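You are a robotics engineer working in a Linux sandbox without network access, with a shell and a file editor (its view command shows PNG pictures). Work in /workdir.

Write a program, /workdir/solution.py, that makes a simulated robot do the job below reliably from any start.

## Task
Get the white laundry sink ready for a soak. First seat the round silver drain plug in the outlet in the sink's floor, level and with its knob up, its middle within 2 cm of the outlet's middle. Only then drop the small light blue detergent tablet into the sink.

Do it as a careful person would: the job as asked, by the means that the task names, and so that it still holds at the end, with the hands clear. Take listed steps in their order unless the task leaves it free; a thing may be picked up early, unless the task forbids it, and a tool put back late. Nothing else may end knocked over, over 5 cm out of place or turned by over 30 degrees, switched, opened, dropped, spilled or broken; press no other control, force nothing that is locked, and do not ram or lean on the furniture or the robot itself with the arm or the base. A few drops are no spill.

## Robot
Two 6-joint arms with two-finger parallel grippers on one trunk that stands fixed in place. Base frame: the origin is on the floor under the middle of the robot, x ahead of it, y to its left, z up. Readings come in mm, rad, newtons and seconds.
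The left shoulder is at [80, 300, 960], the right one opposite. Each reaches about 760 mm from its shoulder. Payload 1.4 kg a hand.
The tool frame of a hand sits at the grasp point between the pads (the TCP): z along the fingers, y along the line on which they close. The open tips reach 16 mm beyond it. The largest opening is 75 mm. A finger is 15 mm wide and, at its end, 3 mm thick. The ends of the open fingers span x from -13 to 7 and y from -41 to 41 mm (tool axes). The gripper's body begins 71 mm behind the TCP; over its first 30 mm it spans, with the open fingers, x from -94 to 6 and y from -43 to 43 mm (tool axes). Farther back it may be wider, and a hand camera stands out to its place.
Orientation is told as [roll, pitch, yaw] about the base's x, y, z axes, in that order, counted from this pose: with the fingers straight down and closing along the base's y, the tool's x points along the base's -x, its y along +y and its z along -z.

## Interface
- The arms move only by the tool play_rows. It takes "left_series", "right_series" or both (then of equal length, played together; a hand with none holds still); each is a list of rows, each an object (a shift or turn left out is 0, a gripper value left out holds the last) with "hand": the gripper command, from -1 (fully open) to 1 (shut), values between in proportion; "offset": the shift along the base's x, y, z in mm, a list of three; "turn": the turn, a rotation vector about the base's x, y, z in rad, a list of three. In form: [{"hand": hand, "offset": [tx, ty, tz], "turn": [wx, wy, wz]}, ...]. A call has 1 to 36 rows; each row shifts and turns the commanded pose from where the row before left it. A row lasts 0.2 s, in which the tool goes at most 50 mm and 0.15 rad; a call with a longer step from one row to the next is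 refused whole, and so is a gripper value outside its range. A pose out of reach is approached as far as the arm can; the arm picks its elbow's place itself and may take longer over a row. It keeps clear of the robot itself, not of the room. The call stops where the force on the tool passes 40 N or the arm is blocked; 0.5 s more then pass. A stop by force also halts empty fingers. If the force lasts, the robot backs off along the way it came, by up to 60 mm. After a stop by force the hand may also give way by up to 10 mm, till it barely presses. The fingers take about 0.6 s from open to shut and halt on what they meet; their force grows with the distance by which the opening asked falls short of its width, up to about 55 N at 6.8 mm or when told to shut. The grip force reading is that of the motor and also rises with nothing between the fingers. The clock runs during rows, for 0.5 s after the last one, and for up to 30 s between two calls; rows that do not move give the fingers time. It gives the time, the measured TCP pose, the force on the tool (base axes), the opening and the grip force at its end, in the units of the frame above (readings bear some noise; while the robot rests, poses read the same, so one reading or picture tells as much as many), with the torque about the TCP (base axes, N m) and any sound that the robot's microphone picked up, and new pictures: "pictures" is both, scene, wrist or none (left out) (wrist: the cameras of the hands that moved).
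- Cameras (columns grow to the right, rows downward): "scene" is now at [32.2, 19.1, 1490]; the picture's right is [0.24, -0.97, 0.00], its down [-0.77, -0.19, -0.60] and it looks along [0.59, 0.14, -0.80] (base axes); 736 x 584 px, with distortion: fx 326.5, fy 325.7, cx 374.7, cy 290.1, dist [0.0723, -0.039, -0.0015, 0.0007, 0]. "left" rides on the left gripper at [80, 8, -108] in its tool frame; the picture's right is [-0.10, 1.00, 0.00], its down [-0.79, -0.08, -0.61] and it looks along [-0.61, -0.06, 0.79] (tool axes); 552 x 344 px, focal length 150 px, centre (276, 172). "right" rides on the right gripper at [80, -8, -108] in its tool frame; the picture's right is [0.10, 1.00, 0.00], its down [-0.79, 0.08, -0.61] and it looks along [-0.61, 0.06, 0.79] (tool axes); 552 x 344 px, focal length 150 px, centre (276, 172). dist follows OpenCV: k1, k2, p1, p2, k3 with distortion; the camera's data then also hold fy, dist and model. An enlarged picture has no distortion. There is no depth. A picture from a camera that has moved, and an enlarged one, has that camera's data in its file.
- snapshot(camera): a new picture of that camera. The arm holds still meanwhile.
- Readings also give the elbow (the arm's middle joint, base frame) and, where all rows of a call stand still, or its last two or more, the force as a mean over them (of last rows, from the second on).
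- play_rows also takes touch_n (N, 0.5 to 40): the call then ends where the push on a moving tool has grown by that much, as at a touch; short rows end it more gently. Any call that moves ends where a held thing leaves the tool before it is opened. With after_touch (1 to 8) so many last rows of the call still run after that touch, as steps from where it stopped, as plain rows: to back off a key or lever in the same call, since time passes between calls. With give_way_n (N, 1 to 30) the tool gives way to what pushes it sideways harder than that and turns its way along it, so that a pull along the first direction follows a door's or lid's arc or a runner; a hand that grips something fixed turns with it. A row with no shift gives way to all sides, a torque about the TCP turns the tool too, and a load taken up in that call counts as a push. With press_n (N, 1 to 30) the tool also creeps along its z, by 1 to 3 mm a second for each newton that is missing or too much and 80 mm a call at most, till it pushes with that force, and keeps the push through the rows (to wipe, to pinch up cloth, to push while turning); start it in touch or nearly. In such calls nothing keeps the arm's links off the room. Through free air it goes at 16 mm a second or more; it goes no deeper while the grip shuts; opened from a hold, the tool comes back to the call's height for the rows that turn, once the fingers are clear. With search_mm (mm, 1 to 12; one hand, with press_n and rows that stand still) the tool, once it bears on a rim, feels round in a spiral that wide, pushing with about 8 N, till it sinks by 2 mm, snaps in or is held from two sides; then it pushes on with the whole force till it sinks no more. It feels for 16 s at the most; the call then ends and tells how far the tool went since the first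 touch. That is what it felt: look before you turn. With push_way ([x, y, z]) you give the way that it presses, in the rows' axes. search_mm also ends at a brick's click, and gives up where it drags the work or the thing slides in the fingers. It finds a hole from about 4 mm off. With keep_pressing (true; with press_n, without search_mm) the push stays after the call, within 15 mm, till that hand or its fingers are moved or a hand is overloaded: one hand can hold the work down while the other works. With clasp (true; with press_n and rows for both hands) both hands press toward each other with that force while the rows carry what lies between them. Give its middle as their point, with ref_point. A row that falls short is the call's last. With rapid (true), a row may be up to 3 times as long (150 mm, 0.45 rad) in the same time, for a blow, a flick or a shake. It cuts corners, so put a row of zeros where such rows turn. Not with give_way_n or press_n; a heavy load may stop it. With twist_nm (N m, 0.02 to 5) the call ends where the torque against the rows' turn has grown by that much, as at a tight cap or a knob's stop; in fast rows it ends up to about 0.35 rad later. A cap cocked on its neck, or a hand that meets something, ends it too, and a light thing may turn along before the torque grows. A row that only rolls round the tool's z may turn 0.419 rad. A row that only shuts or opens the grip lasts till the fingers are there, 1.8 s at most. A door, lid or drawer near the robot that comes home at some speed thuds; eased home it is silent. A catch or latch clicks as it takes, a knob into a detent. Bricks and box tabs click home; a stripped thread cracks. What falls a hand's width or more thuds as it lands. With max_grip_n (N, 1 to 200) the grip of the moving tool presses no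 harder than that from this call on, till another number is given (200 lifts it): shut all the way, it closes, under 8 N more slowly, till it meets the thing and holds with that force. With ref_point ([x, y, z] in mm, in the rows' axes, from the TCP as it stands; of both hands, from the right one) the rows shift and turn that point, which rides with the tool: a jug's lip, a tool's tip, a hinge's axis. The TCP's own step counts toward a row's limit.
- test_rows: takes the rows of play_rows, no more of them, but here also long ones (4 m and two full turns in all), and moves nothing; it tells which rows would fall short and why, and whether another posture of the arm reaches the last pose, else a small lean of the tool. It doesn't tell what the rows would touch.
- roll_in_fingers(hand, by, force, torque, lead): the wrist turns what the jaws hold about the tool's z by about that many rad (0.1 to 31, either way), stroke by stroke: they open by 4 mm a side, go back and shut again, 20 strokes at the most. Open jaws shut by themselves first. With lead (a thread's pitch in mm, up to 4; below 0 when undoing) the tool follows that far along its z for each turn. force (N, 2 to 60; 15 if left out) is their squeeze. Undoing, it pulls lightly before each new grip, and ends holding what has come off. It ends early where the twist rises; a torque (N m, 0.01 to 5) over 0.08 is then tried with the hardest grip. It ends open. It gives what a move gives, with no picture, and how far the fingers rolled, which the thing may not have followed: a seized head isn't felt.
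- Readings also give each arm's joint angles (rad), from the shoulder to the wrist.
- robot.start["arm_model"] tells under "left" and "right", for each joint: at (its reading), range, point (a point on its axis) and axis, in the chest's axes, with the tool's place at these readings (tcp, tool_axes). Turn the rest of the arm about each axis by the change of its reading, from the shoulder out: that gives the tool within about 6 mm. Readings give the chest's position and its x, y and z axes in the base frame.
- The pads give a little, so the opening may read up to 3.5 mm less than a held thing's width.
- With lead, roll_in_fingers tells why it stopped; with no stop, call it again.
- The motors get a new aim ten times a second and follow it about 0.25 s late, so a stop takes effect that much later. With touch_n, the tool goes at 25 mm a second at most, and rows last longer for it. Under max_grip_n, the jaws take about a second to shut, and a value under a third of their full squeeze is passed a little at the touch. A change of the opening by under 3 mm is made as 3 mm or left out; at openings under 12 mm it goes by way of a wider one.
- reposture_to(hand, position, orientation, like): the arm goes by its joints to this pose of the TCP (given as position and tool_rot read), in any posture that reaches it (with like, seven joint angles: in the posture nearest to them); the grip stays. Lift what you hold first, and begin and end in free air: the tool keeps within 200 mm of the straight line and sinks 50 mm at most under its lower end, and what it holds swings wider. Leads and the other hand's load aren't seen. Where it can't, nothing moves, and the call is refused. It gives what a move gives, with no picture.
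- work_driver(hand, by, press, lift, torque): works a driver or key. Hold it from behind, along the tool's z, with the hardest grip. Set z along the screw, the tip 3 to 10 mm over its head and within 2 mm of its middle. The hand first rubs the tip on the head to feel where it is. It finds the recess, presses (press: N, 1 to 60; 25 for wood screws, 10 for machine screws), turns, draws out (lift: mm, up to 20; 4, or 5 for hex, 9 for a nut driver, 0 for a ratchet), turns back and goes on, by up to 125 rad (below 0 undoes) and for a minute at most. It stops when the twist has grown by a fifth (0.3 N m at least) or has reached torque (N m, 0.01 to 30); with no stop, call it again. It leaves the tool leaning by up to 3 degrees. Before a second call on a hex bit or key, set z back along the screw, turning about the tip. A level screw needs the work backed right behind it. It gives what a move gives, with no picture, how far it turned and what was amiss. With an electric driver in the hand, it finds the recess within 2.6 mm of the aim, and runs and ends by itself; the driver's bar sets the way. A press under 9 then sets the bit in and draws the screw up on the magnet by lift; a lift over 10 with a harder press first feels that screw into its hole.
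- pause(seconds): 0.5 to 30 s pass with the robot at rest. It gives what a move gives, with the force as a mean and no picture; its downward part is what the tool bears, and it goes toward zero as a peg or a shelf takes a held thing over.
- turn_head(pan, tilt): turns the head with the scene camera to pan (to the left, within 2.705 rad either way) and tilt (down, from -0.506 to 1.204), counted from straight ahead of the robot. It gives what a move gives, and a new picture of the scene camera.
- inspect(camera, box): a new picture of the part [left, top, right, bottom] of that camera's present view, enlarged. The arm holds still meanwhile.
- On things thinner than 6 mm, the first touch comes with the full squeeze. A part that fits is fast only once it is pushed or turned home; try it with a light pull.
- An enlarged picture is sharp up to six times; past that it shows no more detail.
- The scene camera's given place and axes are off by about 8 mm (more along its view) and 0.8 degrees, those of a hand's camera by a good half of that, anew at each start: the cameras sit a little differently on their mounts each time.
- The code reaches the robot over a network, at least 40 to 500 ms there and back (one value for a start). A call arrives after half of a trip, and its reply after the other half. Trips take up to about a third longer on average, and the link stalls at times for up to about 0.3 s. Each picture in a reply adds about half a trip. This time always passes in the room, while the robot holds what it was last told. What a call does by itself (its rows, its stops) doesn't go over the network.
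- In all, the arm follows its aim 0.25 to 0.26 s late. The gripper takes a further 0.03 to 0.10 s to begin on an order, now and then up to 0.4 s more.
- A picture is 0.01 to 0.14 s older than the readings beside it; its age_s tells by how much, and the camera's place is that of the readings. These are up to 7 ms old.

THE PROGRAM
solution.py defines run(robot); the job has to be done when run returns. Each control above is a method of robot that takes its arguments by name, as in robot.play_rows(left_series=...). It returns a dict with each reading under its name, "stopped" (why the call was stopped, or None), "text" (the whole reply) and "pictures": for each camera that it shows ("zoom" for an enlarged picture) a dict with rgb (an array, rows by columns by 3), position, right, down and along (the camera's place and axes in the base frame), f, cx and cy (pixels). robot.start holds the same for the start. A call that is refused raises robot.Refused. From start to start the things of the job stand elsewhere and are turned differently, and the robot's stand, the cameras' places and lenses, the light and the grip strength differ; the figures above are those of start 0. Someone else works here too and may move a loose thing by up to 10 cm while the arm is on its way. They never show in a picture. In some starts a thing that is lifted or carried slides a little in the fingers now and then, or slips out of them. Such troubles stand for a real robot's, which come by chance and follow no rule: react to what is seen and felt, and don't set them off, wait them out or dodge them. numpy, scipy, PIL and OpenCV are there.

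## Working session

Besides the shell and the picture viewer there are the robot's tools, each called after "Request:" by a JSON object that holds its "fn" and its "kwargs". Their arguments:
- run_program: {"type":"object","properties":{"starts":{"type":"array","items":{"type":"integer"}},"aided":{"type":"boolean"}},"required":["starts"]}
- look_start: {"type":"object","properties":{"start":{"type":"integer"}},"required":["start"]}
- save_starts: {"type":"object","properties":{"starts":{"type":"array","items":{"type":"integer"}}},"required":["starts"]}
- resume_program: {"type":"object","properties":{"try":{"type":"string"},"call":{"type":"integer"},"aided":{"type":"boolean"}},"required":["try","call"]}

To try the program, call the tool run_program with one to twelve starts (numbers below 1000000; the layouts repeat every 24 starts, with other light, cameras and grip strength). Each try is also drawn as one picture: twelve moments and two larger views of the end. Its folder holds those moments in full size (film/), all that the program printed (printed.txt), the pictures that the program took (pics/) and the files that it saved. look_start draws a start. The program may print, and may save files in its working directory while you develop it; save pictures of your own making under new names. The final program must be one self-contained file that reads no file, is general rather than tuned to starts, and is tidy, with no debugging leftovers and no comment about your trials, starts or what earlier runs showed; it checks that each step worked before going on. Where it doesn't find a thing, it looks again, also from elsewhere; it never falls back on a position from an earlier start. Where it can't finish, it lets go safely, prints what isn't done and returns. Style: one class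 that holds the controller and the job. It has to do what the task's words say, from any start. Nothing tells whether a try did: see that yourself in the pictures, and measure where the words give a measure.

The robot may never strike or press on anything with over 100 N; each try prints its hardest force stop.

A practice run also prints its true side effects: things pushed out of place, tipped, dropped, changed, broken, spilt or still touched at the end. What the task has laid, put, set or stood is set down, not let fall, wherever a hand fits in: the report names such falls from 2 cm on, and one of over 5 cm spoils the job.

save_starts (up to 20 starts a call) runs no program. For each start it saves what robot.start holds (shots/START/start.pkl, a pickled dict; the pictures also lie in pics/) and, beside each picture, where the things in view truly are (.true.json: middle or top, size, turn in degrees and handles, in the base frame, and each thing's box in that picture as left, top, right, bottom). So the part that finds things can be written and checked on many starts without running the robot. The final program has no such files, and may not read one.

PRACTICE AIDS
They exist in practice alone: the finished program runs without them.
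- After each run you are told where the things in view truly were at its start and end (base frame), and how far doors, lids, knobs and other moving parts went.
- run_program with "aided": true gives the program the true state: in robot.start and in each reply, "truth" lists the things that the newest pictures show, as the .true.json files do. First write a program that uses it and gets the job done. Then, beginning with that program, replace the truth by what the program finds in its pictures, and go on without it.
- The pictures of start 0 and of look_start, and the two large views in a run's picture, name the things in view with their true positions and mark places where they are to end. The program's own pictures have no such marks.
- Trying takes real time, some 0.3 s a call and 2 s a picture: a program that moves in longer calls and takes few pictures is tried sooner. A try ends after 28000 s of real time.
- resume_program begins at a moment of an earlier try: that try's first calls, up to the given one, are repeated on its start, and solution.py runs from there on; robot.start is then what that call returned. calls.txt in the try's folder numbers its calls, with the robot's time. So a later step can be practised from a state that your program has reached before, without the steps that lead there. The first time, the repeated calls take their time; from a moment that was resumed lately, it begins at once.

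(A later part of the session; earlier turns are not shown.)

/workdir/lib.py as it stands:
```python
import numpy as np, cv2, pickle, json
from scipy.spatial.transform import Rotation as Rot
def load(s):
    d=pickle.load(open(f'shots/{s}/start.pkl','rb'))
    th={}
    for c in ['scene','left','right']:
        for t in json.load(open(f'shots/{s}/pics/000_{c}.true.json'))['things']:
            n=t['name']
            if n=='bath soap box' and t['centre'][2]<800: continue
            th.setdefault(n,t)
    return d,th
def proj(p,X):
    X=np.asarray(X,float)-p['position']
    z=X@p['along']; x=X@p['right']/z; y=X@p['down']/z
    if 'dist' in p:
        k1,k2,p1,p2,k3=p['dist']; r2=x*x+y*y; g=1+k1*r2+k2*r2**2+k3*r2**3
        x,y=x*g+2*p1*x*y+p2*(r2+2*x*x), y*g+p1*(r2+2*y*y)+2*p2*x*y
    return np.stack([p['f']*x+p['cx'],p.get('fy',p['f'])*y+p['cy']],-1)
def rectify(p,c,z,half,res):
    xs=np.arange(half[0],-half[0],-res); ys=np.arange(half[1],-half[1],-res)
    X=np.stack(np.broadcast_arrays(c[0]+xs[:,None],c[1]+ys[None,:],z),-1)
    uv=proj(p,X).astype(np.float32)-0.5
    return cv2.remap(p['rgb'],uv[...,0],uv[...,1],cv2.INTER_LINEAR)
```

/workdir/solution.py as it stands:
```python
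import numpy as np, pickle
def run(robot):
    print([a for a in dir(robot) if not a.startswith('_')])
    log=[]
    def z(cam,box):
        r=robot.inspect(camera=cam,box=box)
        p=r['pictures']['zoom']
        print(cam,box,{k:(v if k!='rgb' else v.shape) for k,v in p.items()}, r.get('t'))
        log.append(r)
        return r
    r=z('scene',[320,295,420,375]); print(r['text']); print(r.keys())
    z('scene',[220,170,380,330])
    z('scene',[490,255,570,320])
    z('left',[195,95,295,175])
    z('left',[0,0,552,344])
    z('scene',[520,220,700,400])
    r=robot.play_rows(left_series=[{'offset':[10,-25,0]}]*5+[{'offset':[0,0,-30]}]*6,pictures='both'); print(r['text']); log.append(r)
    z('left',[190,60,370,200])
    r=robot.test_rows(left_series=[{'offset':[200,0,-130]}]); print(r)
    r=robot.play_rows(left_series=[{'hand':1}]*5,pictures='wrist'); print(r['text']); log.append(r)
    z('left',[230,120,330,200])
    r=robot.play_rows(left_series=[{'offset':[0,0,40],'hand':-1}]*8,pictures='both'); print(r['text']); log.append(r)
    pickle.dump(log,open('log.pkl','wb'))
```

View /workdir/pics/a.png

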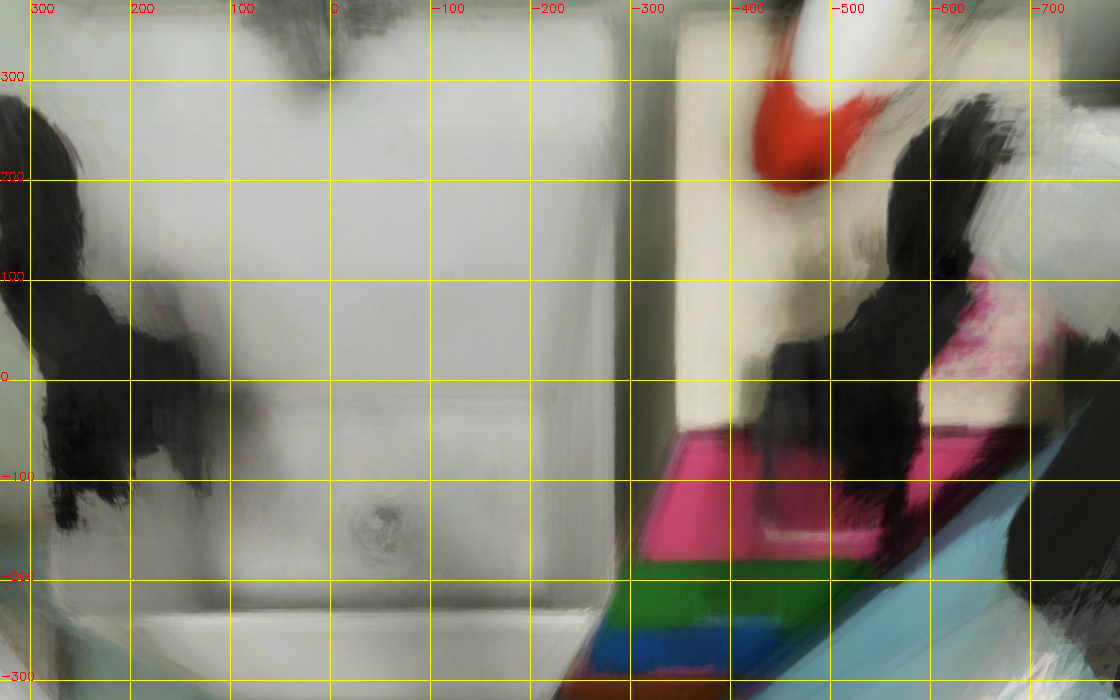

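```bash
cd /workdir; cat > kin.py <<'E'
import numpy as np
from scipy.spatial.transform import Rotation as Rot
DOWN=np.diag([-1.,1.,-1.])
def tool_axes(rpy): return Rot.from_euler('xyz',rpy).as_matrix()@DOWN
def ori(yaw,tilt,side=0.): return Rot.from_euler('xyz',[side,-tilt,yaw]).as_matrix()@DOWN
def pose(r,h): return np.array(r[h+'_position'],float), tool_axes(r[h+'_tool_rot'])
def ik(h,p,R):
    base=np.array([60.,300. if h=='left' else -300.,960.])
    W=p+R@np.array([-44.,0,-166.7])-base
    az=np.arctan2(W[1],W[0]); er=np.array([np.cos(az),np.sin(az),0]); en=np.array([-np.sin(az),np.cos(az),0])
    z=R[:,2]; pitch=np.arctan2(z@er,z[2])%(2*np.pi); q5=np.arcsin(z@en)
    r=W@er-20-73.8*np.sin(pitch); hh=W[2]-73.8*np.cos(pitch)
    d=np.hypot(r,hh); a,b=264.,252.3
    c=(d*d-a*a-b*b)/(2*a*b)
    if c>1: return None
    e=np.arccos(c); q2=np.arctan2(r,hh)-np.arctan2(b*np.sin(e),a+b*np.cos(e)); q3=e+.240
    x5=np.cos(pitch)*er-np.sin(pitch)*np.array([0,0,1.])
    q6=np.arctan2(np.cross(x5,R[:,0])@z,x5@R[:,0])
    return np.array([az,q2,q3,pitch-q2-q3,q5,q6])
def move(robot,h,p0,R0,p1,R1,step=25,**kw):
    dv=p1-p0; w=Rot.from_matrix(R1@R0.T).as_rotvec()
    n=max(1,int(np.ceil(max(np.linalg.norm(dv)/step,np.linalg.norm(w)/.1))))
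    return robot.play_rows(**{h+'_series':[{'offset':(dv/n).tolist(),'turn':(w/n).tolist()}]*n+[{}]},**kw)
E
cat > explore1.py <<'E'
import pickle
def run(robot):
    log=[]
    def keep(tag,r):
        log.append((tag,{k:v for k,v in r.items() if k not in('text',)})); return r
    def z(tag,cam,box): return keep(tag,robot.inspect(camera=cam,box=box))
    def proj(p,X):
        X=np.asarray(X,float)-p['position']; zz=X@p['along']
        return np.array([p['f']*(X@p['right'])/zz+p['cx'],p['f']*(X@p['down'])/zz+p['cy']])
    keep('start',robot.start)
    T={t['name']:t for t in robot.start['truth']}
    hole=np.array(T['laundry sink plug hole']['top']); plug=np.array(T['plug']['centre'])
    r=keep('head',robot.turn_head(pan=0.15,tilt=0.95)); sc=r['pictures']['scene']
    def around(tag,cam,p,X,w):
        u=proj(p,X); W,H=p['rgb'].shape[1],p['rgb'].shape[0]; hh=w*H/W
        u=np.clip(u,[w,hh],[W-w,H-hh])
        return z(tag,cam,[int(u[0]-w),int(u[1]-hh),int(u[0]+w),int(u[1]+hh)])
    around('floor','scene',sc,hole,110)
    around('sink','scene',sc,hole+[0,0,220],190)
    cmd=pose(r,'left')
    def go(tag,p,R):
        nonlocal cmd
        p=np.array(p,float); q=ik('left',p,R)
        r=keep(tag,move(robot,'left',*cmd,p,R,pictures='wrist')); cmd=(p,R)
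        m=pose(r,'left')
        print(tag,r['stopped'],(m[0]-p).round(1),np.degrees(Rot.from_matrix(m[1]@R.T).as_rotvec()).round(1),r['left_wrist_force'],None if q is None else ik('left',*m).round(3),r['left_joint angles'])
        around(tag+'_h','left',r['pictures']['left'],(hole+plug)/2,110)
        around(tag+'_s','scene',sc,m[0]+m[1]@[-20,0,-90],110)
        return r
    go('a',[440,200,880],ori(-.2,0))
    go('b',[480,200,720],ori(-.2,0))
    go('c',[580,200,720],ori(-.2,.5))
    go('d',[560,200,640],ori(-.2,.5))
    go('e',[540,180,640],ori(-1.,.35))
    go('f',[540,180,640],ori(.6,.35))
    go('g',[490,160,620],ori(-.2,.1))
    go('h',plug+[0,0,30],ori(-.3,.0))
    r=go('i',plug+[30,-10,40],ori(-.3,.3))
    go('j',[480,200,720],ori(-.2,0))
    go('k',[420,200,900],ori(-.2,0))
    go('l',[300,480,950],ori(.6,0))
    around('sink2','scene',sc,hole+[0,0,220],190)
    pickle.dump(log,open('log.pkl','wb'))
E
cat kin.py explore1.py > solution.py
```

```text
(no output)
```

Request:
{"fn": "run_program", "kwargs": {"starts": [0,24], "aided": true}}

```text
start 0: the program ran to its end; ended at 32 s after 40 calls; force stops 0; side effects: none; picture: runs/004_start0/film.png
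truly, at the start (base frame, mm): plug middle [463.0, 156.0, 563.0], turned 155.0 degrees; laundry sink plug hole top [575.0, 200.0, 550.0], turned -90.0 degrees; detergent tablet middle [581.0, -209.0, 868.0], turned 44.0 degrees; laundry sink inside top [545.0, 200.0, 550.0], turned -90.0 degrees; bath soap box middle [560.0, -453.0, 875.0], turned -90.0 degrees; pink tower drawer middle [597.0, -330.0, 729.0], slid to 0.0 (shut 0.0, open 281.0); bath soap box middle [610.0, -328.0, 681.0], turned -88.0 degrees; bath soap box middle [612.0, -231.0, 681.0], turned -91.0 degrees; lantern switch middle [705.0, -260.0, 889.0], turned to -0.0 degrees (shut 0.0, open 50.0); bath soap box middle [676.0, -327.0, 681.0], turned -90.0 degrees; bath soap box middle [678.0, -231.0, 681.0], turned -88.0 degrees; emergency lantern middle [760.0, -260.0, 980.0], turned -90.0 degrees; green tower drawer middle [597.0, -330.0, 521.0], slid to 0.0 (shut 0.0, open 281.0); emergency lantern cord middle [833.0, -396.0, 928.0]
truly, at the end (base frame, mm): plug middle [463.0, 156.0, 563.0], turned 155.0 degrees; laundry sink plug hole top [575.0, 200.0, 550.0], turned -90.0 degrees; detergent tablet middle [581.0, -209.0, 868.0], turned 44.0 degrees; laundry sink inside top [545.0, 200.0, 550.0], turned -90.0 degrees; bath soap box middle [560.0, -453.0, 875.0], turned -90.0 degrees; pink tower drawer middle [597.0, -330.0, 729.0], slid to 0.0 (shut 0.0, open 281.0); bath soap box middle [610.0, -328.0, 681.0], turned -88.0 degrees; bath soap box middle [612.0, -231.0, 681.0], turned -91.0 degrees; lantern switch middle [705.0, -260.0, 889.0], turned to -0.0 degrees (shut 0.0, open 50.0); bath soap box middle [676.0, -327.0, 681.0], turned -90.0 degrees; bath soap box middle [678.0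, -231.0, 681.0], turned -88.0 degrees; emergency lantern middle [760.0, -260.0, 980.0], turned -90.0 degrees; green tower drawer middle [597.0, -330.0, 521.0], slid to 0.0 (shut 0.0, open 281.0); emergency lantern cord middle [833.0, -396.0, 928.0]
truly, parts that move: pink tower drawer slides from 0 (shut) to 281 (open) mm: 0 at the start, 0 to 0 on the way, 0 at the end; lantern switch turns from 0 (shut) to 50 (open) degrees: -0 at the start, -0 to -0 on the way, -0 at the end; green tower drawer slides from 0 (shut) to 281 (open) mm: 0 at the start, 0 to 0 on the way, 0 at the end; tap spout turns from 0 (shut) to 60 (open) degrees: 0 at the start, 0 to 0 on the way, 0 at the end; hot tap turns from 0 (shut) to 85 (open) degrees: 0 at the start, 0 to 0 on the way, 0 at the end; cold tap turns from 0 (shut) to 85 (open) degrees: 0 at the start, 0 to 0 on the way, 0 at the end
a None [0.4 1.1 1.8] [-0.  -0.8 -0.1] [-4.3, 1.4, -1.3] [-0.25   0.675  1.307  1.145  0.003 -0.049] [0.25, 0.677, 0.0, 1.306, 1.145, 1.573, 0.051]
b None [0.7 0.4 3.8] [ 0.1 -0.3  0.2] [-5.8, -0.2, 2.0] [-0.23   1.081  1.224  0.832  0.002 -0.033] [0.23, 1.082, 0.0, 1.223, 0.831, 1.573, 0.033]
c None [-4.  -1.  -6.9] [ 0.4  0.8 -0. ] [-0.8, -1.2, 0.8] [-1.940e-01  1.041e+00  1.392e+00  2.250e-01  1.000e-03  8.000e-03] [0.195, 1.042, 0.0, 1.389, 0.227, 1.574, -0.007]
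d None [ 3.8 -1.   7.4] [ 0.3 -0.5 -0.2] [-2.1, -0.3, 2.6] [-0.2    1.169  1.461  0.004  0.004  0.006] [0.199, 1.169, 0.0, 1.463, 0.002, 1.574, -0.005]
e None [3.5 2.1 3.8] [ 0.  -0.9  0.4] [-7.0, 2.2, 4.0] [-0.218  1.235  1.264  0.372 -0.239  0.745] [0.218, 1.237, 0.0, 1.262, 0.374, 1.332, -0.745]
f None [ 1.5 -0.4  3.9] [-0.3 -0.4 -0.2] [-4.7, 1.5, 3.2] [-0.268  1.243  1.243  0.414  0.261 -0.834] [0.267, 1.244, 0.0, 1.241, 0.415, 1.831, 0.834]
g None [3.3 1.2 4.4] [ 0.2 -0.8  0.5] [-4.5, 1.9, 2.7] [-0.306  1.315  1.175  0.54   0.02  -0.114] [0.305, 1.314, 0.0, 1.175, 0.539, 1.59, 0.113]
h None [0.7 2.  4.7] [ 0.2 -0.4  0.3] [-8.5, 4.1, 5.8] [-0.336  1.404  1.123  0.611  0.005 -0.041] [0.337, 1.405, 0.0, 1.122, 0.609, 1.576, 0.042]
i None [-6.5  4.3 -7.2] [0.4 1.  0.2] [4.5, -1.1, -3.5] [-0.339  1.271  1.447  0.143  0.014 -0.04 ] [0.339, 1.272, 0.0, 1.447, 0.141, 1.583, 0.038]
j None [-6.1  0.5 -7.6] [ 0.4  0.9 -0.3] [-1.3, 0.3, -1.6] [-0.234  1.103  1.234  0.821  0.004 -0.029] [0.234, 1.105, 0.0, 1.232, 0.822, 1.574, 0.031]
k None [-1.   2.1 -5.7] [ 0.4  0.9 -0.1] [4.0, -0.4, -0.4] [-0.261  0.61   1.37   1.178  0.003 -0.06 ] [0.26, 0.609, 0.0, 1.372, 1.176, 1.573, 0.059]
l None [ 0.1 -0.6 -1.7] [ 0.3 -0.2  0.2] [-5.9, -4.4, -2.8] [0.636 0.274 1.637 1.226 0.002 0.032] [-0.635, 0.274, 0.0, 1.637, 1.225, 1.573, -0.031]

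start 24: the program ran to its end; ended at 33 s after 40 calls; force stops 0; side effects: none; picture: runs/004_start24/film.png
truly, at the start (base frame, mm): plug middle [463.0, 156.0, 563.0], turned 155.0 degrees; laundry sink plug hole top [575.0, 200.0, 550.0], turned -90.0 degrees; detergent tablet middle [581.0, -209.0, 868.0], turned 44.0 degrees; laundry sink inside top [545.0, 200.0, 550.0], turned -90.0 degrees; bath soap box middle [560.0, -453.0, 875.0], turned -90.0 degrees; pink tower drawer middle [597.0, -330.0, 729.0], slid to 0.0 (shut 0.0, open 281.0); bath soap box middle [610.0, -328.0, 681.0], turned -88.0 degrees; bath soap box middle [612.0, -231.0, 681.0], turned -91.0 degrees; lantern switch middle [705.0, -260.0, 889.0], turned to -0.0 degrees (shut 0.0, open 50.0); bath soap box middle [612.0, -424.0, 681.0], turned -91.0 degrees; bath soap box middle [676.0, -327.0, 681.0], turned -90.0 degrees; bath soap box middle [678.0, -231.0, 681.0], turned -88.0 degrees; emergency lantern middle [760.0, -260.0, 980.0], turned -90.0 degrees; green tower drawer middle [597.0, -330.0, 521.0], slid to 0.0 (shut 0.0, open 281.0); emergency lantern cord middle [833.0, -396.0, 928.0]
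truly, at the end (base frame, mm): plug middle [463.0, 156.0, 563.0], turned 155.0 degrees; laundry sink plug hole top [575.0, 200.0, 550.0], turned -90.0 degrees; detergent tablet middle [581.0, -209.0, 868.0], turned 44.0 degrees; laundry sink inside top [545.0, 200.0, 550.0], turned -90.0 degrees; bath soap box middle [560.0, -453.0, 875.0], turned -90.0 degrees; pink tower drawer middle [597.0, -330.0, 729.0], slid to 0.0 (shut 0.0, open 281.0); bath soap box middle [610.0, -328.0, 681.0], turned -88.0 degrees; bath soap box middle [612.0, -231.0, 681.0], turned -91.0 degrees; lantern switch middle [705.0, -260.0, 889.0], turned to -0.0 degrees (shut 0.0, open 50.0); bath soap box middle [612.0, -424.0, 681.0], turned -91.0 degrees; bath soap box middle [676.0, -327.0, 681.0], turned -90.0 degrees; bath soap box middle [678.0, -231.0, 681.0], turned -88.0 degrees; emergency lantern middle [760.0, -260.0, 980.0], turned -90.0 degrees; green tower drawer middle [597.0, -330.0, 521.0], slid to 0.0 (shut 0.0, open 281.0); emergency lantern cord middle [833.0, -396.0, 928.0]
truly, parts that move: pink tower drawer slides from 0 (shut) to 281 (open) mm: 0 at the start, 0 to 0 on the way, 0 at the end; lantern switch turns from 0 (shut) to 50 (open) degrees: -0 at the start, -0 to -0 on the way, -0 at the end; green tower drawer slides from 0 (shut) to 281 (open) mm: 0 at the start, 0 to 0 on the way, 0 at the end; tap spout turns from 0 (shut) to 60 (open) degrees: 0 at the start, 0 to 0 on the way, 0 at the end; hot tap turns from 0 (shut) to 85 (open) degrees: 0 at the start, 0 to 0 on the way, 0 at the end; cold tap turns from 0 (shut) to 85 (open) degrees: 0 at the start, 0 to 0 on the way, 0 at the end
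a None [1.4 1.2 2.1] [-0.2 -0.5 -0.1] [-6.0, 1.9, -0.2] [-0.248  0.684  1.292  1.156 -0.002 -0.047] [0.248, 0.686, 0.0, 1.292, 1.157, 1.571, 0.047]
b None [ 0.5 -1.3  3.8] [0.  0.  0.2] [-5.5, 1.0, 1.2] [-0.233  1.087  1.212  0.842  0.    -0.036] [0.232, 1.087, 0.0, 1.211, 0.843, 1.571, 0.035]
c None [-3.4  0.8 -5.6] [0.3 1.  0.1] [4.0, -1.2, -2.6] [-0.19   1.04   1.387  0.233 -0.002  0.008] [0.19, 1.04, 0.0, 1.388, 0.232, 1.569, -0.009]
d None [5.3 0.8 5.6] [-0.  -0.6 -0. ] [-3.0, 0.7, 3.2] [-1.940e-01  1.177e+00  1.454e+00  1.000e-03 -1.000e-03  6.000e-03] [0.194, 1.176, 0.0, 1.454, 0.002, 1.569, -0.007]
e None [3.3 2.3 4.9] [ 0.1 -1.   0.6] [-4.8, 1.7, 2.5] [-0.218  1.23   1.271  0.368 -0.236  0.741] [0.218, 1.232, 0.0, 1.269, 0.37, 1.333, -0.742]
f None [3.7 0.3 5. ] [-0.5 -0.6 -0.2] [0.2, 0.6, 0.8] [-0.265  1.244  1.236  0.417  0.257 -0.832] [0.265, 1.246, 0.0, 1.234, 0.417, 1.827, 0.833]
g None [3.7 2.1 4.7] [-0.  -0.7  0.2] [-4.6, 1.9, 2.7] [-0.303  1.315  1.174  0.542  0.014 -0.105] [0.304, 1.316, 0.0, 1.173, 0.541, 1.585, 0.106]
h None [2.2 1.7 4.7] [ 0.1 -0.6  0.4] [-5.1, 1.6, 3.4] [-0.335  1.405  1.118  0.609  0.005 -0.042] [0.335, 1.407, 0.0, 1.115, 0.611, 1.576, 0.042]
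i None [-4.8  3.1 -5.8] [0.3 0.9 0.1] [7.0, -2.5, -6.0] [-0.339  1.27   1.441  0.146  0.012 -0.04 ] [0.339, 1.271, 0.0, 1.442, 0.145, 1.583, 0.038]
j None [-5.4  0.8 -7.4] [ 0.4  0.9 -0.1] [-0.1, 0.0, -1.8] [-0.233  1.105  1.229  0.824  0.002 -0.031] [0.232, 1.107, 0.0, 1.229, 0.824, 1.574, 0.031]
k None [ 0.6  4.7 -7.8] [ 0.3  0.8 -0.1] [3.7, 0.0, -1.0] [-0.253  0.613  1.373  1.17   0.002 -0.052] [0.253, 0.614, 0.0, 1.374, 1.169, 1.574, 0.052]
l None [ 0.1 -0.3  0.7] [0.5 0.  0.2] [-2.5, -2.5, -1.9] [0.634 0.275 1.626 1.236 0.007 0.03 ] [-0.634, 0.274, 0.0, 1.628, 1.236, 1.578, -0.03]
```

```bash
cd /workdir; cat > t2.py <<'E'
from lib import *
L=dict(pickle.load(open('runs/004_start0/log.pkl','rb')))
ims=[L[k+'_h']['pictures']['zoom']['rgb'] for k in 'bcdefghi']+[L['i']['pictures']['left']['rgb']]
m=np.vstack([np.hstack(ims[i*3:i*3+3]) for i in range(3)])
cv2.imwrite('pics/a.png',m[...,::-1])
cv2.imwrite('pics/b.png',np.hstack([L['sink2']['pictures']['zoom']['rgb'],L['e_s']['pictures']['zoom']['rgb']])[...,::-1])
E
python3 t2.py
```

```text
(no output)
```

View /workdir/pics/a.png

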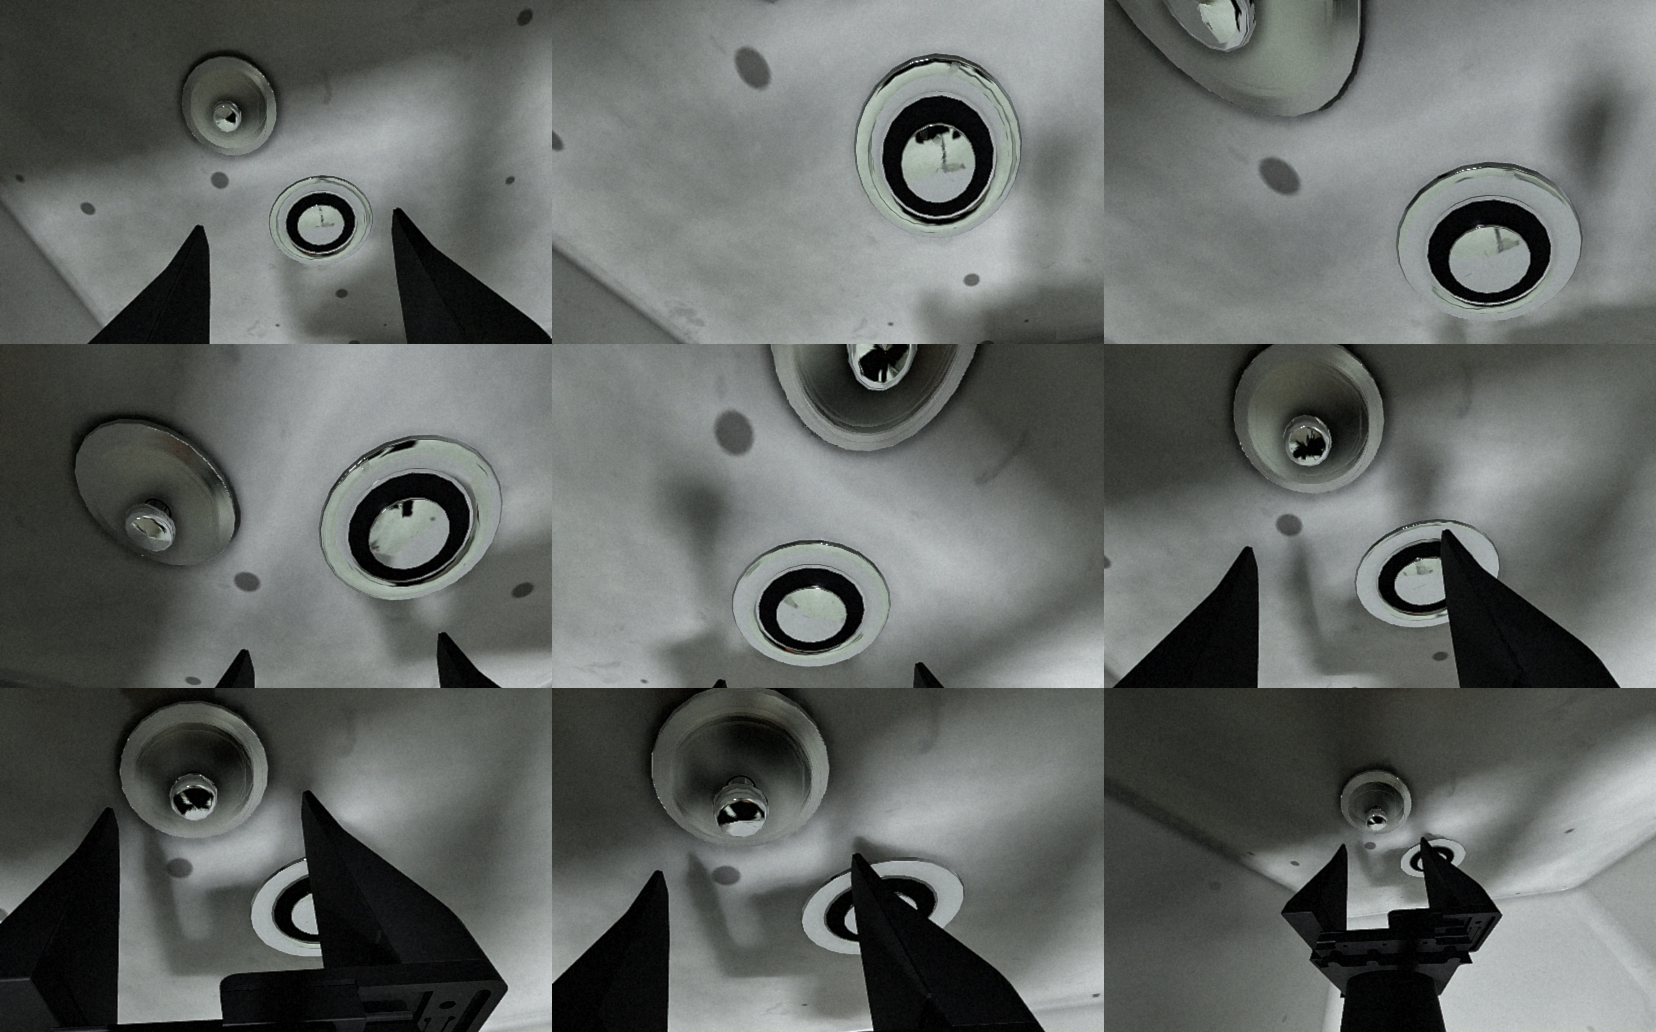

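View /workdir/pics/b.png

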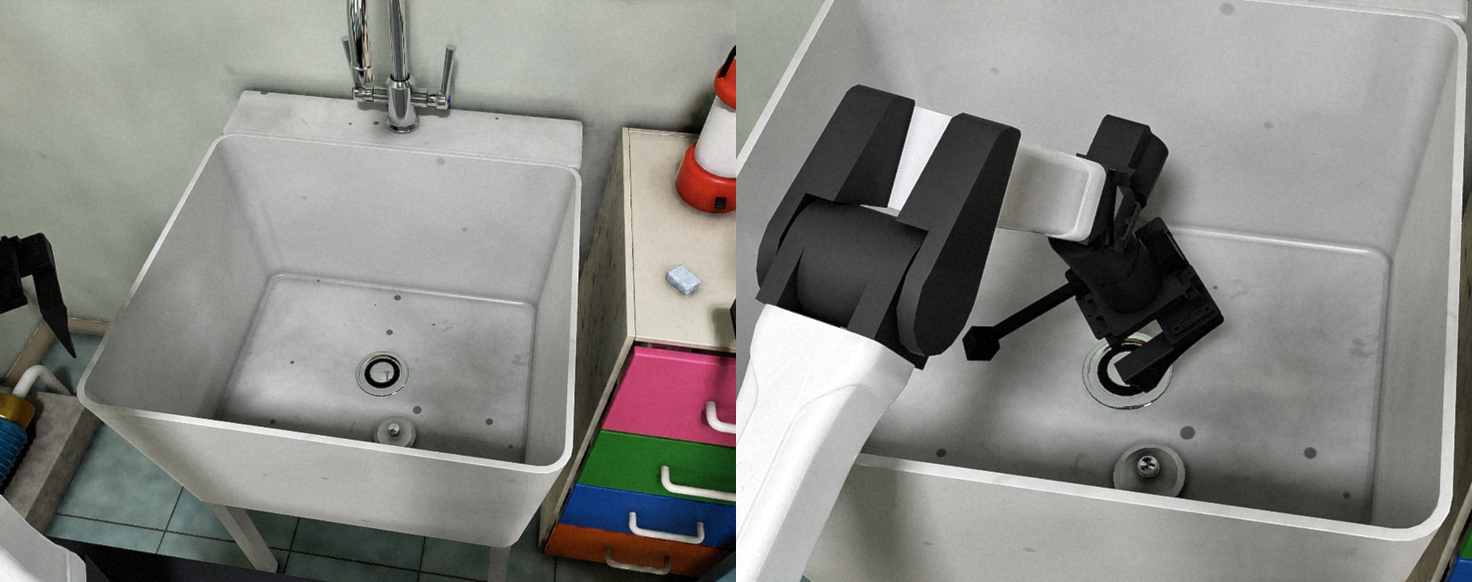

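```bash
cd /workdir; cat > t3.py <<'E'
from lib import *
from kin import *
from scipy.optimize import least_squares
def blobs(p,c,half=(230,260),res=1.0):
    im=rectify(p,c,550,half,res); g=im.astype(np.float32).mean(2)
    valid=cv2.erode((g>0).astype(np.uint8),np.ones((13,13)))
    g=np.log(g+5)
    d=cv2.GaussianBlur(g,(0,0),7)-cv2.GaussianBlur(g,(0,0),1.5)
    n,lab,st,cen=cv2.connectedComponentsWithStats(((d>0.09)&(valid>0)).astype(np.uint8))
    out=[]
    for i in range(1,n):
        w,h,a=st[i,2],st[i,3],st[i,4]
        if 12<a<250 and max(w,h)<1.4*min(w,h) and a>0.6*w*h:
            out.append([c[0]+half[0]-cen[i,1]*res,c[1]+half[1]-cen[i,0]*res,a])
    # ring
    dark=(cv2.GaussianBlur(im.mean(2),(0,0),.7)<0.4*np.median(im.mean(2)[valid>0])).astype(np.uint8)
    cs,hi=cv2.findContours(dark,cv2.RETR_CCOMP,cv2.CHAIN_APPROX_NONE)
    ring=None
    for k,cc in enumerate(cs):
        if hi[0][k][3]<0 and hi[0][k][2]>=0 and 1800<cv2.contourArea(cc)<3400:
            e=cv2.fitEllipse(cc); ring=[c[0]+half[0]-e[0][1]*res,c[1]+half[1]-e[0][0]*res,e[1]]
    return np.array(out).reshape(-1,3),ring,im
if __name__=='__main__':
  for run in ['004_start0','004_start24']:
    L=dict(pickle.load(open(f'runs/{run}/log.pkl','rb')))
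    for k,cam in [('floor','zoom'),('sink2','zoom'),('a_h','zoom'),('b_h','zoom')]:
        b,ring,im=blobs(L[k]['pictures'][cam],(545,200))
        print(k,ring); 
        if ring: print(np.round(b-[ring[0],ring[1],0],1).tolist())
  L=dict(pickle.load(open(f'runs/004_start0/log.pkl','rb')))
  p=L['sink2']['pictures']['zoom']
  a=rectify(p,(545,200),550,(330,330),1.); b=rectify(p,(545,200),850,(330,330),1.)
  cv2.imwrite('pics/a.png',np.hstack([a,b])[...,::-1])
E
python3 t3.py
```

```text
floor [571.780029296875, 190.83920288085938, (58.123653411865234, 58.65995407104492)]
[[179.8, 159.8, 45.0], [162.6, 4.3, 131.0], [140.5, 41.7, 14.0], [112.4, -71.0, 26.0], [84.4, 3.9, 118.0], [-2.3, 157.4, 56.0], [-60.4, -71.0, 157.0], [-64.1, -189.7, 120.0], [-102.5, -227.5, 50.0]]
sink2 [571.9353637695312, 190.96502685546875, (57.67430114746094, 58.24510192871094)]
[[179.5, 159.5, 33.0], [162.7, 4.4, 126.0], [112.6, -71.2, 28.0], [84.4, 3.9, 117.0], [-2.4, 157.5, 52.0], [-60.4, -71.1, 152.0], [-64.1, -189.9, 117.0], [-102.8, -228.0, 45.0], [-253.1, -247.0, 52.0]]
a_h [578.7334594726562, 194.20693969726562, (57.57889175415039, 57.689273834228516)]
[[188.1, 66.2, 17.0], [165.1, -3.1, 131.0], [144.7, 34.9, 15.0], [109.8, -76.3, 27.0], [101.1, -245.2, 25.0], [85.5, 0.1, 121.0], [5.5, 157.1, 61.0], [5.0, 2.0, 13.0], [-64.0, -67.7, 157.0], [-73.6, -185.4, 116.0], [-109.0, 160.9, 87.0], [-113.9, -220.6, 45.0], [-181.0, 87.9, 64.0], [-199.2, -240.6, 35.0]]
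b_h [577.4137878417969, 198.0723876953125, (57.804996490478516, 58.07484817504883)]
[[169.4, 152.8, 54.0], [145.2, 128.5, 14.0], [115.7, 108.4, 13.0], [110.2, -75.8, 21.0], [107.6, 98.7, 16.0], [85.3, 0.4, 131.0], [83.4, -206.5, 13.0], [73.3, -219.6, 22.0], [64.0, -161.0, 17.0], [56.3, -199.7, 25.0], [35.4, -159.5, 17.0], [5.0, 156.3, 54.0], [-63.7, -67.2, 155.0], [-72.8, -184.2, 118.0], [-107.8, 158.9, 37.0], [-112.3, -219.1, 37.0]]
floor [579.2744903564453, 185.923828125, (58.08103561401367, 58.524314880371094)]
[[191.1, 254.4, 77.0], [193.2, 198.6, 36.0], [181.8, 156.5, 37.0], [163.1, 2.3, 129.0], [141.1, 39.7, 13.0], [111.9, -72.1, 24.0], [84.6, 2.9, 117.0], [-0.7, 156.3, 54.0], [-61.0, -69.9, 149.0], [-66.1, -187.8, 116.0], [-104.9, -225.0, 46.0]]
sink2 [579.2792358398438, 186.04141235351562, (57.56489562988281, 57.82982635498047)]
[[181.6, 156.6, 36.0], [163.3, 2.4, 123.0], [111.9, -72.1, 25.0], [84.7, 2.7, 114.0], [-0.6, 156.2, 52.0], [-61.0, -70.0, 148.0], [-66.0, -187.8, 113.0], [-104.8, -224.7, 48.0]]
a_h [578.8830718994141, 194.59075927734375, (58.912376403808594, 58.95888137817383)]
[[167.7, -3.7, 142.0], [146.6, 35.1, 14.0], [111.4, -77.9, 28.0], [86.9, -0.2, 124.0], [61.2, -209.1, 23.0], [6.2, 159.7, 64.0], [-65.3, -68.4, 159.0], [-75.4, -188.1, 121.0], [-110.0, 164.1, 88.0], [-116.5, -224.0, 48.0], [-183.0, 89.8, 46.0]]
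b_h [578.2334442138672, 198.61782836914062, (59.410987854003906, 59.70097732543945)]
[[166.1, 147.9, 15.0], [148.1, 35.9, 14.0], [112.8, -77.9, 24.0], [87.5, 0.2, 139.0], [34.2, -163.5, 17.0], [10.3, -141.5, 29.0], [5.5, 160.1, 59.0], [-65.4, -68.9, 164.0], [-75.1, -188.7, 126.0], [-116.0, 33.2, 40.0], [-115.2, -223.6, 21.0]]
```

View /workdir/pics/a.png

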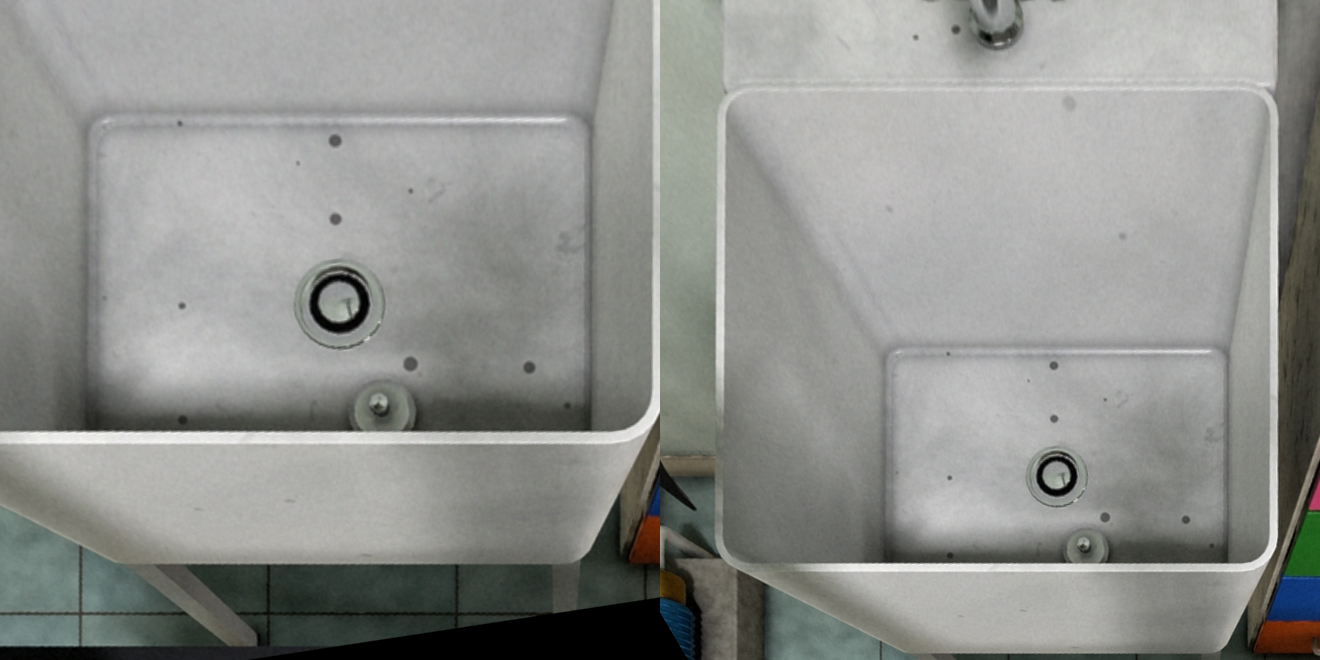

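```bash
cd /workdir; cat > t4.py <<'E'
from t3 import *
import sys
LM=np.array([[162.9,3.3],[140.8,40.7],[112.2,-71.5],[84.5,3.4],[-1.5,156.8],[-60.7,-70.5],[-65.1,-188.8],[-103.7,-226.2],[-115.5,158],[-184,84],[0,0]])
def pnp(p,hole,hint=None):
    b,ring,im=blobs(p,(hole[0]-30,hole[1]))
    pts=b[:,:2]
    if ring: pts=np.vstack([pts,ring[:2]])
    if len(pts)<4: return None
    W=LM+hole[:2]
    # match by similarity search
    best=None
    for i in range(len(pts)):
      for j in range(len(W)):
        if np.linalg.norm(pts[i]-W[j])>45: continue
        for a in np.radians(np.arange(-8,8.1,1)):
          for s in(.94,.97,1,1.03,1.06):
            Rm=s*np.array([[np.cos(a),-np.sin(a)],[np.sin(a),np.cos(a)]])
            q=(pts-pts[i])@Rm.T+W[j]; D=np.linalg.norm(q[:,None]-W[None],axis=2); dm=D.min(1)
            sc=np.maximum(0,1-dm/9).sum()
            if best is None or sc>best[0]: best=(sc,D.argmin(1),dm<9)
    if best is None or best[2].sum()<4: return None
    uv=proj(p,np.c_[pts[best[2]],np.full(best[2].sum(),550.)]); X=np.c_[W[best[1][best[2]]],np.full(best[2].sum(),550.)]
    def cam(x):
        Rr=Rot.from_rotvec(x[3:]).as_matrix(); return dict(p,position=p['position']+x[:3],right=Rr@p['right'],down=Rr@p['down'],along=Rr@p['along'])
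    f=least_squares(lambda x:np.r_[(proj(cam(x),X)-uv).ravel()/p['f']*300,x[:3]/30,x[3:]/.2],np.zeros(6),loss='soft_l1',x_scale=[1,1,1,.01,.01,.01])
    return f.x,len(X),np.abs(f.fun[:-6]).max()
if __name__=='__main__':
  np.set_printoptions(precision=1,suppress=True)
  for run in sys.argv[1:]:
    L=dict(pickle.load(open(f'runs/{run}/log.pkl','rb'))); print(run)
    hole=np.array([t['top'] for t in L['start']['truth'] if 'hole' in t['name']][0])
    for k in 'abcdefghijk':
      for kk,c in((k+'_h','zoom'),(k,'left')):
        p=L[kk]['pictures'][c]; o=pnp(p,hole)
        if o is None: continue
        x,n,e=o; tp,R=pose(L[k],'left'); Rr=Rot.from_rotvec(x[3:]).as_matrix()
        print(kk.ljust(4),n,round(e,1),'cam',x[:3],'rot base',np.degrees(x[3:]),'tool',np.degrees(R.T@x[3:]),'tcp',x[:3]+(Rr-np.eye(3))@(tp-p['position']))
E
python3 t4.py 004_start0 004_start24
```

```text
004_start0
a_h  12 2.4 cam [2.7 4.4 3.8] rot base [-0.8  1.   2.1] tool [ 0.9  0.9 -2.1] tcp [1.7 5.9 2.7]
a    9 0.8 cam [3.3 6.6 3.3] rot base [-1.  1.  2.] tool [ 1.1  0.8 -2. ] tcp [2.2 7.5 2.3]
b_h  8 1.9 cam [ 0.7 -7.8  6.8] rot base [0.5 1.2 2.5] tool [-0.3  1.3 -2.5] tcp [-0.6 -3.5  5. ]
b    10 2.3 cam [ 2.  -0.7  4.9] rot base [-0.5  1.2  2. ] tool [ 0.7  1.1 -2. ] tcp [0.5 1.  3.6]
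c_h  5 0.2 cam [-4.8 -3.4  1.8] rot base [-1.3  1.5  1.7] tool [ 0.6  1.2 -2.2] tcp [-5.4 -1.5 -0.4]
c    8 0.9 cam [-5.1 -4.5  1.8] rot base [-1.2  1.4  1.8] tool [ 0.5  1.2 -2.3] tcp [-5.6 -2.  -0.4]
d    8 0.8 cam [-3.4 -1.9  2.9] rot base [-1.3  1.4  1.8] tool [ 0.5  1.1 -2.4] tcp [-3.8  0.5  0.8]
e_h  4 0.3 cam [-9.1  4.   0.9] rot base [-0.9  1.2  2.7] tool [ 0.5 -0.1 -3.1] tcp [-6.   5.5  1.2]
e    7 0.5 cam [-6.7  3.5  1. ] rot base [-0.7  1.5  2.3] tool [ 0.8  0.3 -2.7] tcp [-4.7  4.9  0.6]
f    6 1.1 cam [ 4.  -2.2  5.3] rot base [-1.   0.9  2.1] tool [-0.4  1.3 -2.1] tcp [0.8 0.  2.8]
g    7 1.5 cam [ 0.7 -1.8  5.9] rot base [-0.   1.3  2.6] tool [-0.   1.2 -2.6] tcp [-0.5  2.1  4. ]
h    4 1.9 cam [-27.7  16.    7.2] rot base [-1.1 -0.4 -6.2] tool [ 1.  -0.8  6.2] tcp [-30.6   6.    8.5]
i    4 0.6 cam [-2.4  0.   2.9] rot base [-0.6  1.   2.3] tool [ 0.2  0.8 -2.5] tcp [-2.4  3.2  1.5]
j_h  9 1.9 cam [ 1.  -6.3  6. ] rot base [0.3 1.1 2.4] tool [-0.   1.2 -2.4] tcp [-0.3 -2.6  4.4]
j    9 2.4 cam [ 3.  -1.3  4.7] rot base [-0.4  1.2  2. ] tool [ 0.6  1.2 -2. ] tcp [1.3 0.6 3.2]
k_h  11 0.9 cam [2.6 8.1 2.1] rot base [-1.   0.9  2. ] tool [ 1.2  0.7 -2. ] tcp [1.6 8.8 1.3]
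k    8 0.7 cam [2.4 9.3 2.2] rot base [-1.1  1.   2. ] tool [ 1.3  0.7 -2. ] tcp [1.4 9.8 1.4]
004_start24
a_h  11 1.5 cam [ 5.4  3.  -3. ] rot base [-0.8  1.   2.3] tool [ 0.9  0.8 -2.3] tcp [ 4.5  4.7 -4. ]
a    10 1.0 cam [ 6.4  4.9 -3.8] rot base [-0.9  1.   2.2] tool [ 1.1  0.8 -2.2] tcp [ 5.3  6.1 -4.8]
b_h  8 0.6 cam [ 3.8 -4.3 -2.9] rot base [-0.3  0.9  2.3] tool [ 0.5  0.8 -2.3] tcp [ 2.9 -1.8 -4. ]
b    9 2.4 cam [ 6.1 -2.9 -1.6] rot base [-0.3  1.3  2.1] tool [ 0.6  1.2 -2.1] tcp [ 4.4 -0.7 -3.2]
c_h  5 0.6 cam [ 1.5 -5.3 -1.6] rot base [-1.2  1.6  1.7] tool [ 0.6  1.3 -2.2] tcp [ 0.8 -3.2 -4.2]
c    9 1.4 cam [ 0.5 -5.7 -3.1] rot base [-1.3  1.3  1.9] tool [ 0.5  1.  -2.4] tcp [ 0.1 -3.1 -5.1]
d    6 0.3 cam [ 2.6 -5.3 -1.4] rot base [-1.2  1.4  2.1] tool [ 0.3  1.1 -2.6] tcp [ 2.4 -2.1 -3.5]
e_h  4 0.4 cam [-9.3 -0.  -6.4] rot base [-1.4  0.7  3.2] tool [ 0.1 -0.8 -3.5] tcp [-4.7  1.5 -4.7]
e    7 0.4 cam [-4.3 -1.8 -3.7] rot base [-0.6  1.7  2.5] tool [ 0.7  0.5 -2.9] tcp [-2.3 -0.  -4.4]
f    6 1.3 cam [9.7 0.7 0.1] rot base [-1.   0.9  2.3] tool [-0.5  1.3 -2.3] tcp [ 6.2  3.2 -2.5]
g    7 1.8 cam [ 4.6 -4.3 -0.4] rot base [0.2 1.3 2.8] tool [-0.2  1.3 -2.8] tcp [ 3.5  0.3 -2.5]
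h    5 6.0 cam [ 4.3 -1.4 -1.1] rot base [0.1 1.  2.7] tool [ 0.2  1.  -2.7] tcp [ 3.7  2.2 -2.4]
i    4 0.2 cam [ 2.7 -2.7 -2.6] rot base [-0.6  1.2  2.5] tool [ 0.2  1.  -2.6] tcp [ 2.5  0.8 -4.3]
j_h  7 0.4 cam [ 3.9 -5.5 -4. ] rot base [-0.   0.8  2.4] tool [ 0.2  0.8 -2.4] tcp [ 3.3 -2.4 -5. ]
j    11 2.3 cam [ 5.3 -2.8 -2.8] rot base [-0.2  1.1  2.1] tool [ 0.5  1.  -2.1] tcp [ 4.1 -0.5 -4. ]
k_h  10 1.0 cam [ 6.1  6.1 -5. ] rot base [-0.9  0.9  2.3] tool [ 1.1  0.7 -2.3] tcp [ 5.2  7.4 -5.9]
k    10 0.9 cam [ 6.8  4.9 -4.5] rot base [-0.8  1.1  2.2] tool [ 1.   0.9 -2.2] tcp [ 5.6  6.4 -5.6]
```

```bash
cd /workdir; cat > t5.py <<'E'
from t4 import *
np.set_printoptions(precision=1,suppress=True)
for s in range(40):
    d,th=load(s); p=d['pictures']['left']; o=pnp(p,np.array(th['laundry sink plug hole']['top']))
    if o is None: print(s,None); continue
    x,n,e=o; tp,R=pose(d,'left'); Rr=Rot.from_rotvec(x[3:]).as_matrix()
    print(s,n,round(e,1),'cam',x[:3],'tool',np.degrees(R.T@x[3:]),'f',p['f'],d['pictures']['right']['f'],d['pictures']['scene']['f'],'mount',R.T@(p['position']-tp))
E
python3 t5.py
```

```text
0 8 1.1 cam [ 1.6  9.9 -5.2] tool [ 2.   0.2 -1.8] f 150.1 150.1 326.5 mount [  79.9    7.9 -107.7]
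1 8 0.8 cam [  8.1   9.5 -19.5] tool [-0.2 -1.2  2.8] f 150.1 150.1 347.0 mount [  79.6    7.7 -107.5]
2 7 1.4 cam [  8.3   3.  -16.1] tool [0.9 1.4 1.5] f 150.1 150.1 378.6 mount [  79.6    7.9 -107.4]
3 7 0.4 cam [ -0.8   8.5 -14.4] tool [ 0.  -2.2  2.2] f 150.1 150.1 332.4 mount [  79.6    8.  -107.3]
4 4 0.5 cam [  0.9  -0.2 -15.8] tool [ 2.7 -1.4 -5.7] f 150.1 150.1 340.0 mount [  79.6    7.8 -107.6]
5 9 2.5 cam [  2.3  13.4 -17.6] tool [-0.2 -1.   0.4] f 150.1 150.1 351.7 mount [  79.5    7.7 -107.4]
6 9 3.3 cam [  7.    8.7 -10.7] tool [ 2.2  0.7 -1.8] f 150.1 150.1 322.3 mount [  79.7    7.7 -107.5]
7 6 0.7 cam [ -6.7   6.9 -18.1] tool [-0.6 -3.9  2.6] f 150.1 150.1 353.0 mount [  80.1    8.  -107.6]
8 8 0.8 cam [  5.2  11.6 -14.8] tool [ 2.3 -1.2  0.7] f 150.1 150.1 325.5 mount [  80.     7.7 -107.6]
9 8 1.0 cam [-0.4 14.2 -9.1] tool [0.6 0.8 2. ] f 150.1 150.1 339.1 mount [  80.     7.8 -107.6]
10 6 0.5 cam [-10.5  20.3 -17.1] tool [ 4.7 -6.3  0.7] f 150.1 150.1 323.1 mount [  79.8    7.9 -107.5]
11 4 0.4 cam [-2.   8.1 -4. ] tool [ 2.8 -1.2 -1.8] f 150.1 150.1 320.8 mount [  80.4    8.1 -107.4]
12 7 0.6 cam [-3.1 19.8 -0.8] tool [0.3 1.6 3.6] f 150.1 150.1 323.7 mount [  78.8    7.5 -105.9]
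13 6 0.5 cam [ 1.9  8.6 -9.3] tool [-1.   0.3  1.8] f 150.1 150.1 384.2 mount [  80.3    7.9 -107.8]
14 6 0.7 cam [ -3.9  12.3 -14. ] tool [1.6 0.4 1.2] f 150.1 150.1 332.6 mount [  79.7    7.7 -107.5]
15 8 0.7 cam [  0.9  16.4 -19.2] tool [ 1.7 -3.5 -0. ] f 150.1 150.1 354.4 mount [  79.8    7.7 -107.8]
16 7 0.7 cam [ 6.7 14.9 -8.6] tool [2.3 0.5 2.3] f 150.1 150.1 324.5 mount [  79.5    8.2 -107.5]
17 5 0.3 cam [ 2.3  0.8 -7.8] tool [ 1.2 -2.8 -2.4] f 150.1 150.1 364.4 mount [  79.7    7.6 -107.4]
18 7 0.7 cam [ 6.4 17.5 -4.1] tool [2.9 2.3 5.5] f 150.1 150.1 322.9 mount [  80.     7.6 -107.6]
19 8 0.8 cam [ 4.8 14.  -6.4] tool [1.8 0.4 0.1] f 150.1 150.1 335.7 mount [  79.7    7.9 -107.6]
20 7 1.3 cam [ -3.1   8.1 -21.4] tool [ 2.9  0.9 -2.3] f 150.1 150.1 322.7 mount [  79.6    7.6 -107.5]
21 5 0.2 cam [-3.1 15.3 -4.5] tool [ 0.5 -1.3  2.1] f 150.1 150.1 372.8 mount [  80.     7.8 -107.5]
22 8 0.6 cam [-0.9 22.1 -9.7] tool [ 2.9 -1.8  5.3] f 150.1 150.1 357.3 mount [  79.6    7.5 -107.6]
23 6 0.3 cam [  6.7   7.5 -15.5] tool [ 0.2 -2.3  1.3] f 150.1 150.1 364.9 mount [  79.8    8.  -107.5]
24 8 0.9 cam [  6.2   6.9 -10.1] tool [ 1.7  0.5 -2. ] f 150.1 150.1 366.7 mount [  79.6    7.8 -107.9]
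25 6 0.6 cam [ 3.9 10.5 -9.4] tool [-0.1 -1.   2.5] f 150.1 150.1 323.2 mount [  80.3    8.  -107.6]
26 7 0.9 cam [-2.1 12.4 -3.3] tool [0.4 2.  1.4] f 150.1 150.1 322.6 mount [  79.7    7.4 -107.8]
27 7 0.5 cam [  4.9   7.7 -11.5] tool [-0.4 -2.4  2. ] f 150.1 150.1 323.8 mount [  79.6    7.5 -107.6]
28 None
29 7 0.9 cam [-1.4  7.1 -7.6] tool [-0.1 -0.5 -0.2] f 150.1 150.1 326.6 mount [  79.4    7.7 -107.8]
30 8 0.7 cam [ 7.9  8.8 -8.6] tool [ 2.3  1.2 -2.2] f 150.1 150.1 334.3 mount [  79.7    8.2 -107.3]
31 6 0.7 cam [ -7.1   2.3 -24. ] tool [-0.1 -3.8  2.5] f 150.1 150.1 325.4 mount [  79.6    7.9 -107.5]
32 8 0.8 cam [ 1.2 14.6 -8.2] tool [ 2.1 -1.3  0.3] f 150.1 150.1 365.4 mount [  79.7    7.4 -107.8]
33 6 0.7 cam [ 5.7 14.  -6.6] tool [1.1 0.9 1.4] f 150.1 150.1 381.3 mount [  80.     7.4 -107.6]
34 None
35 5 0.4 cam [ 3.2 10.4 -9.4] tool [ 3.  -1.7 -1.6] f 150.1 150.1 344.8 mount [  80.1    7.7 -107.6]
36 7 0.7 cam [  7.8  10.1 -18.2] tool [0.1 1.6 3.5] f 150.1 150.1 335.4 mount [  79.9    7.5 -107.4]
37 6 0.4 cam [  4.6  11.8 -11.3] tool [-1.1  0.4  2.2] f 150.1 150.1 343.3 mount [  79.9    7.9 -107.4]
38 7 0.7 cam [  5.5   7.2 -19.6] tool [1.6 1.  1.4] f 150.1 150.1 358.2 mount [  79.7    7.6 -107.5]
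39 7 0.9 cam [-10.6  17.7 -10.2] tool [ 1.5 -4.2  0.5] f 150.1 150.1 366.6 mount [  79.8    8.  -107.7]
```

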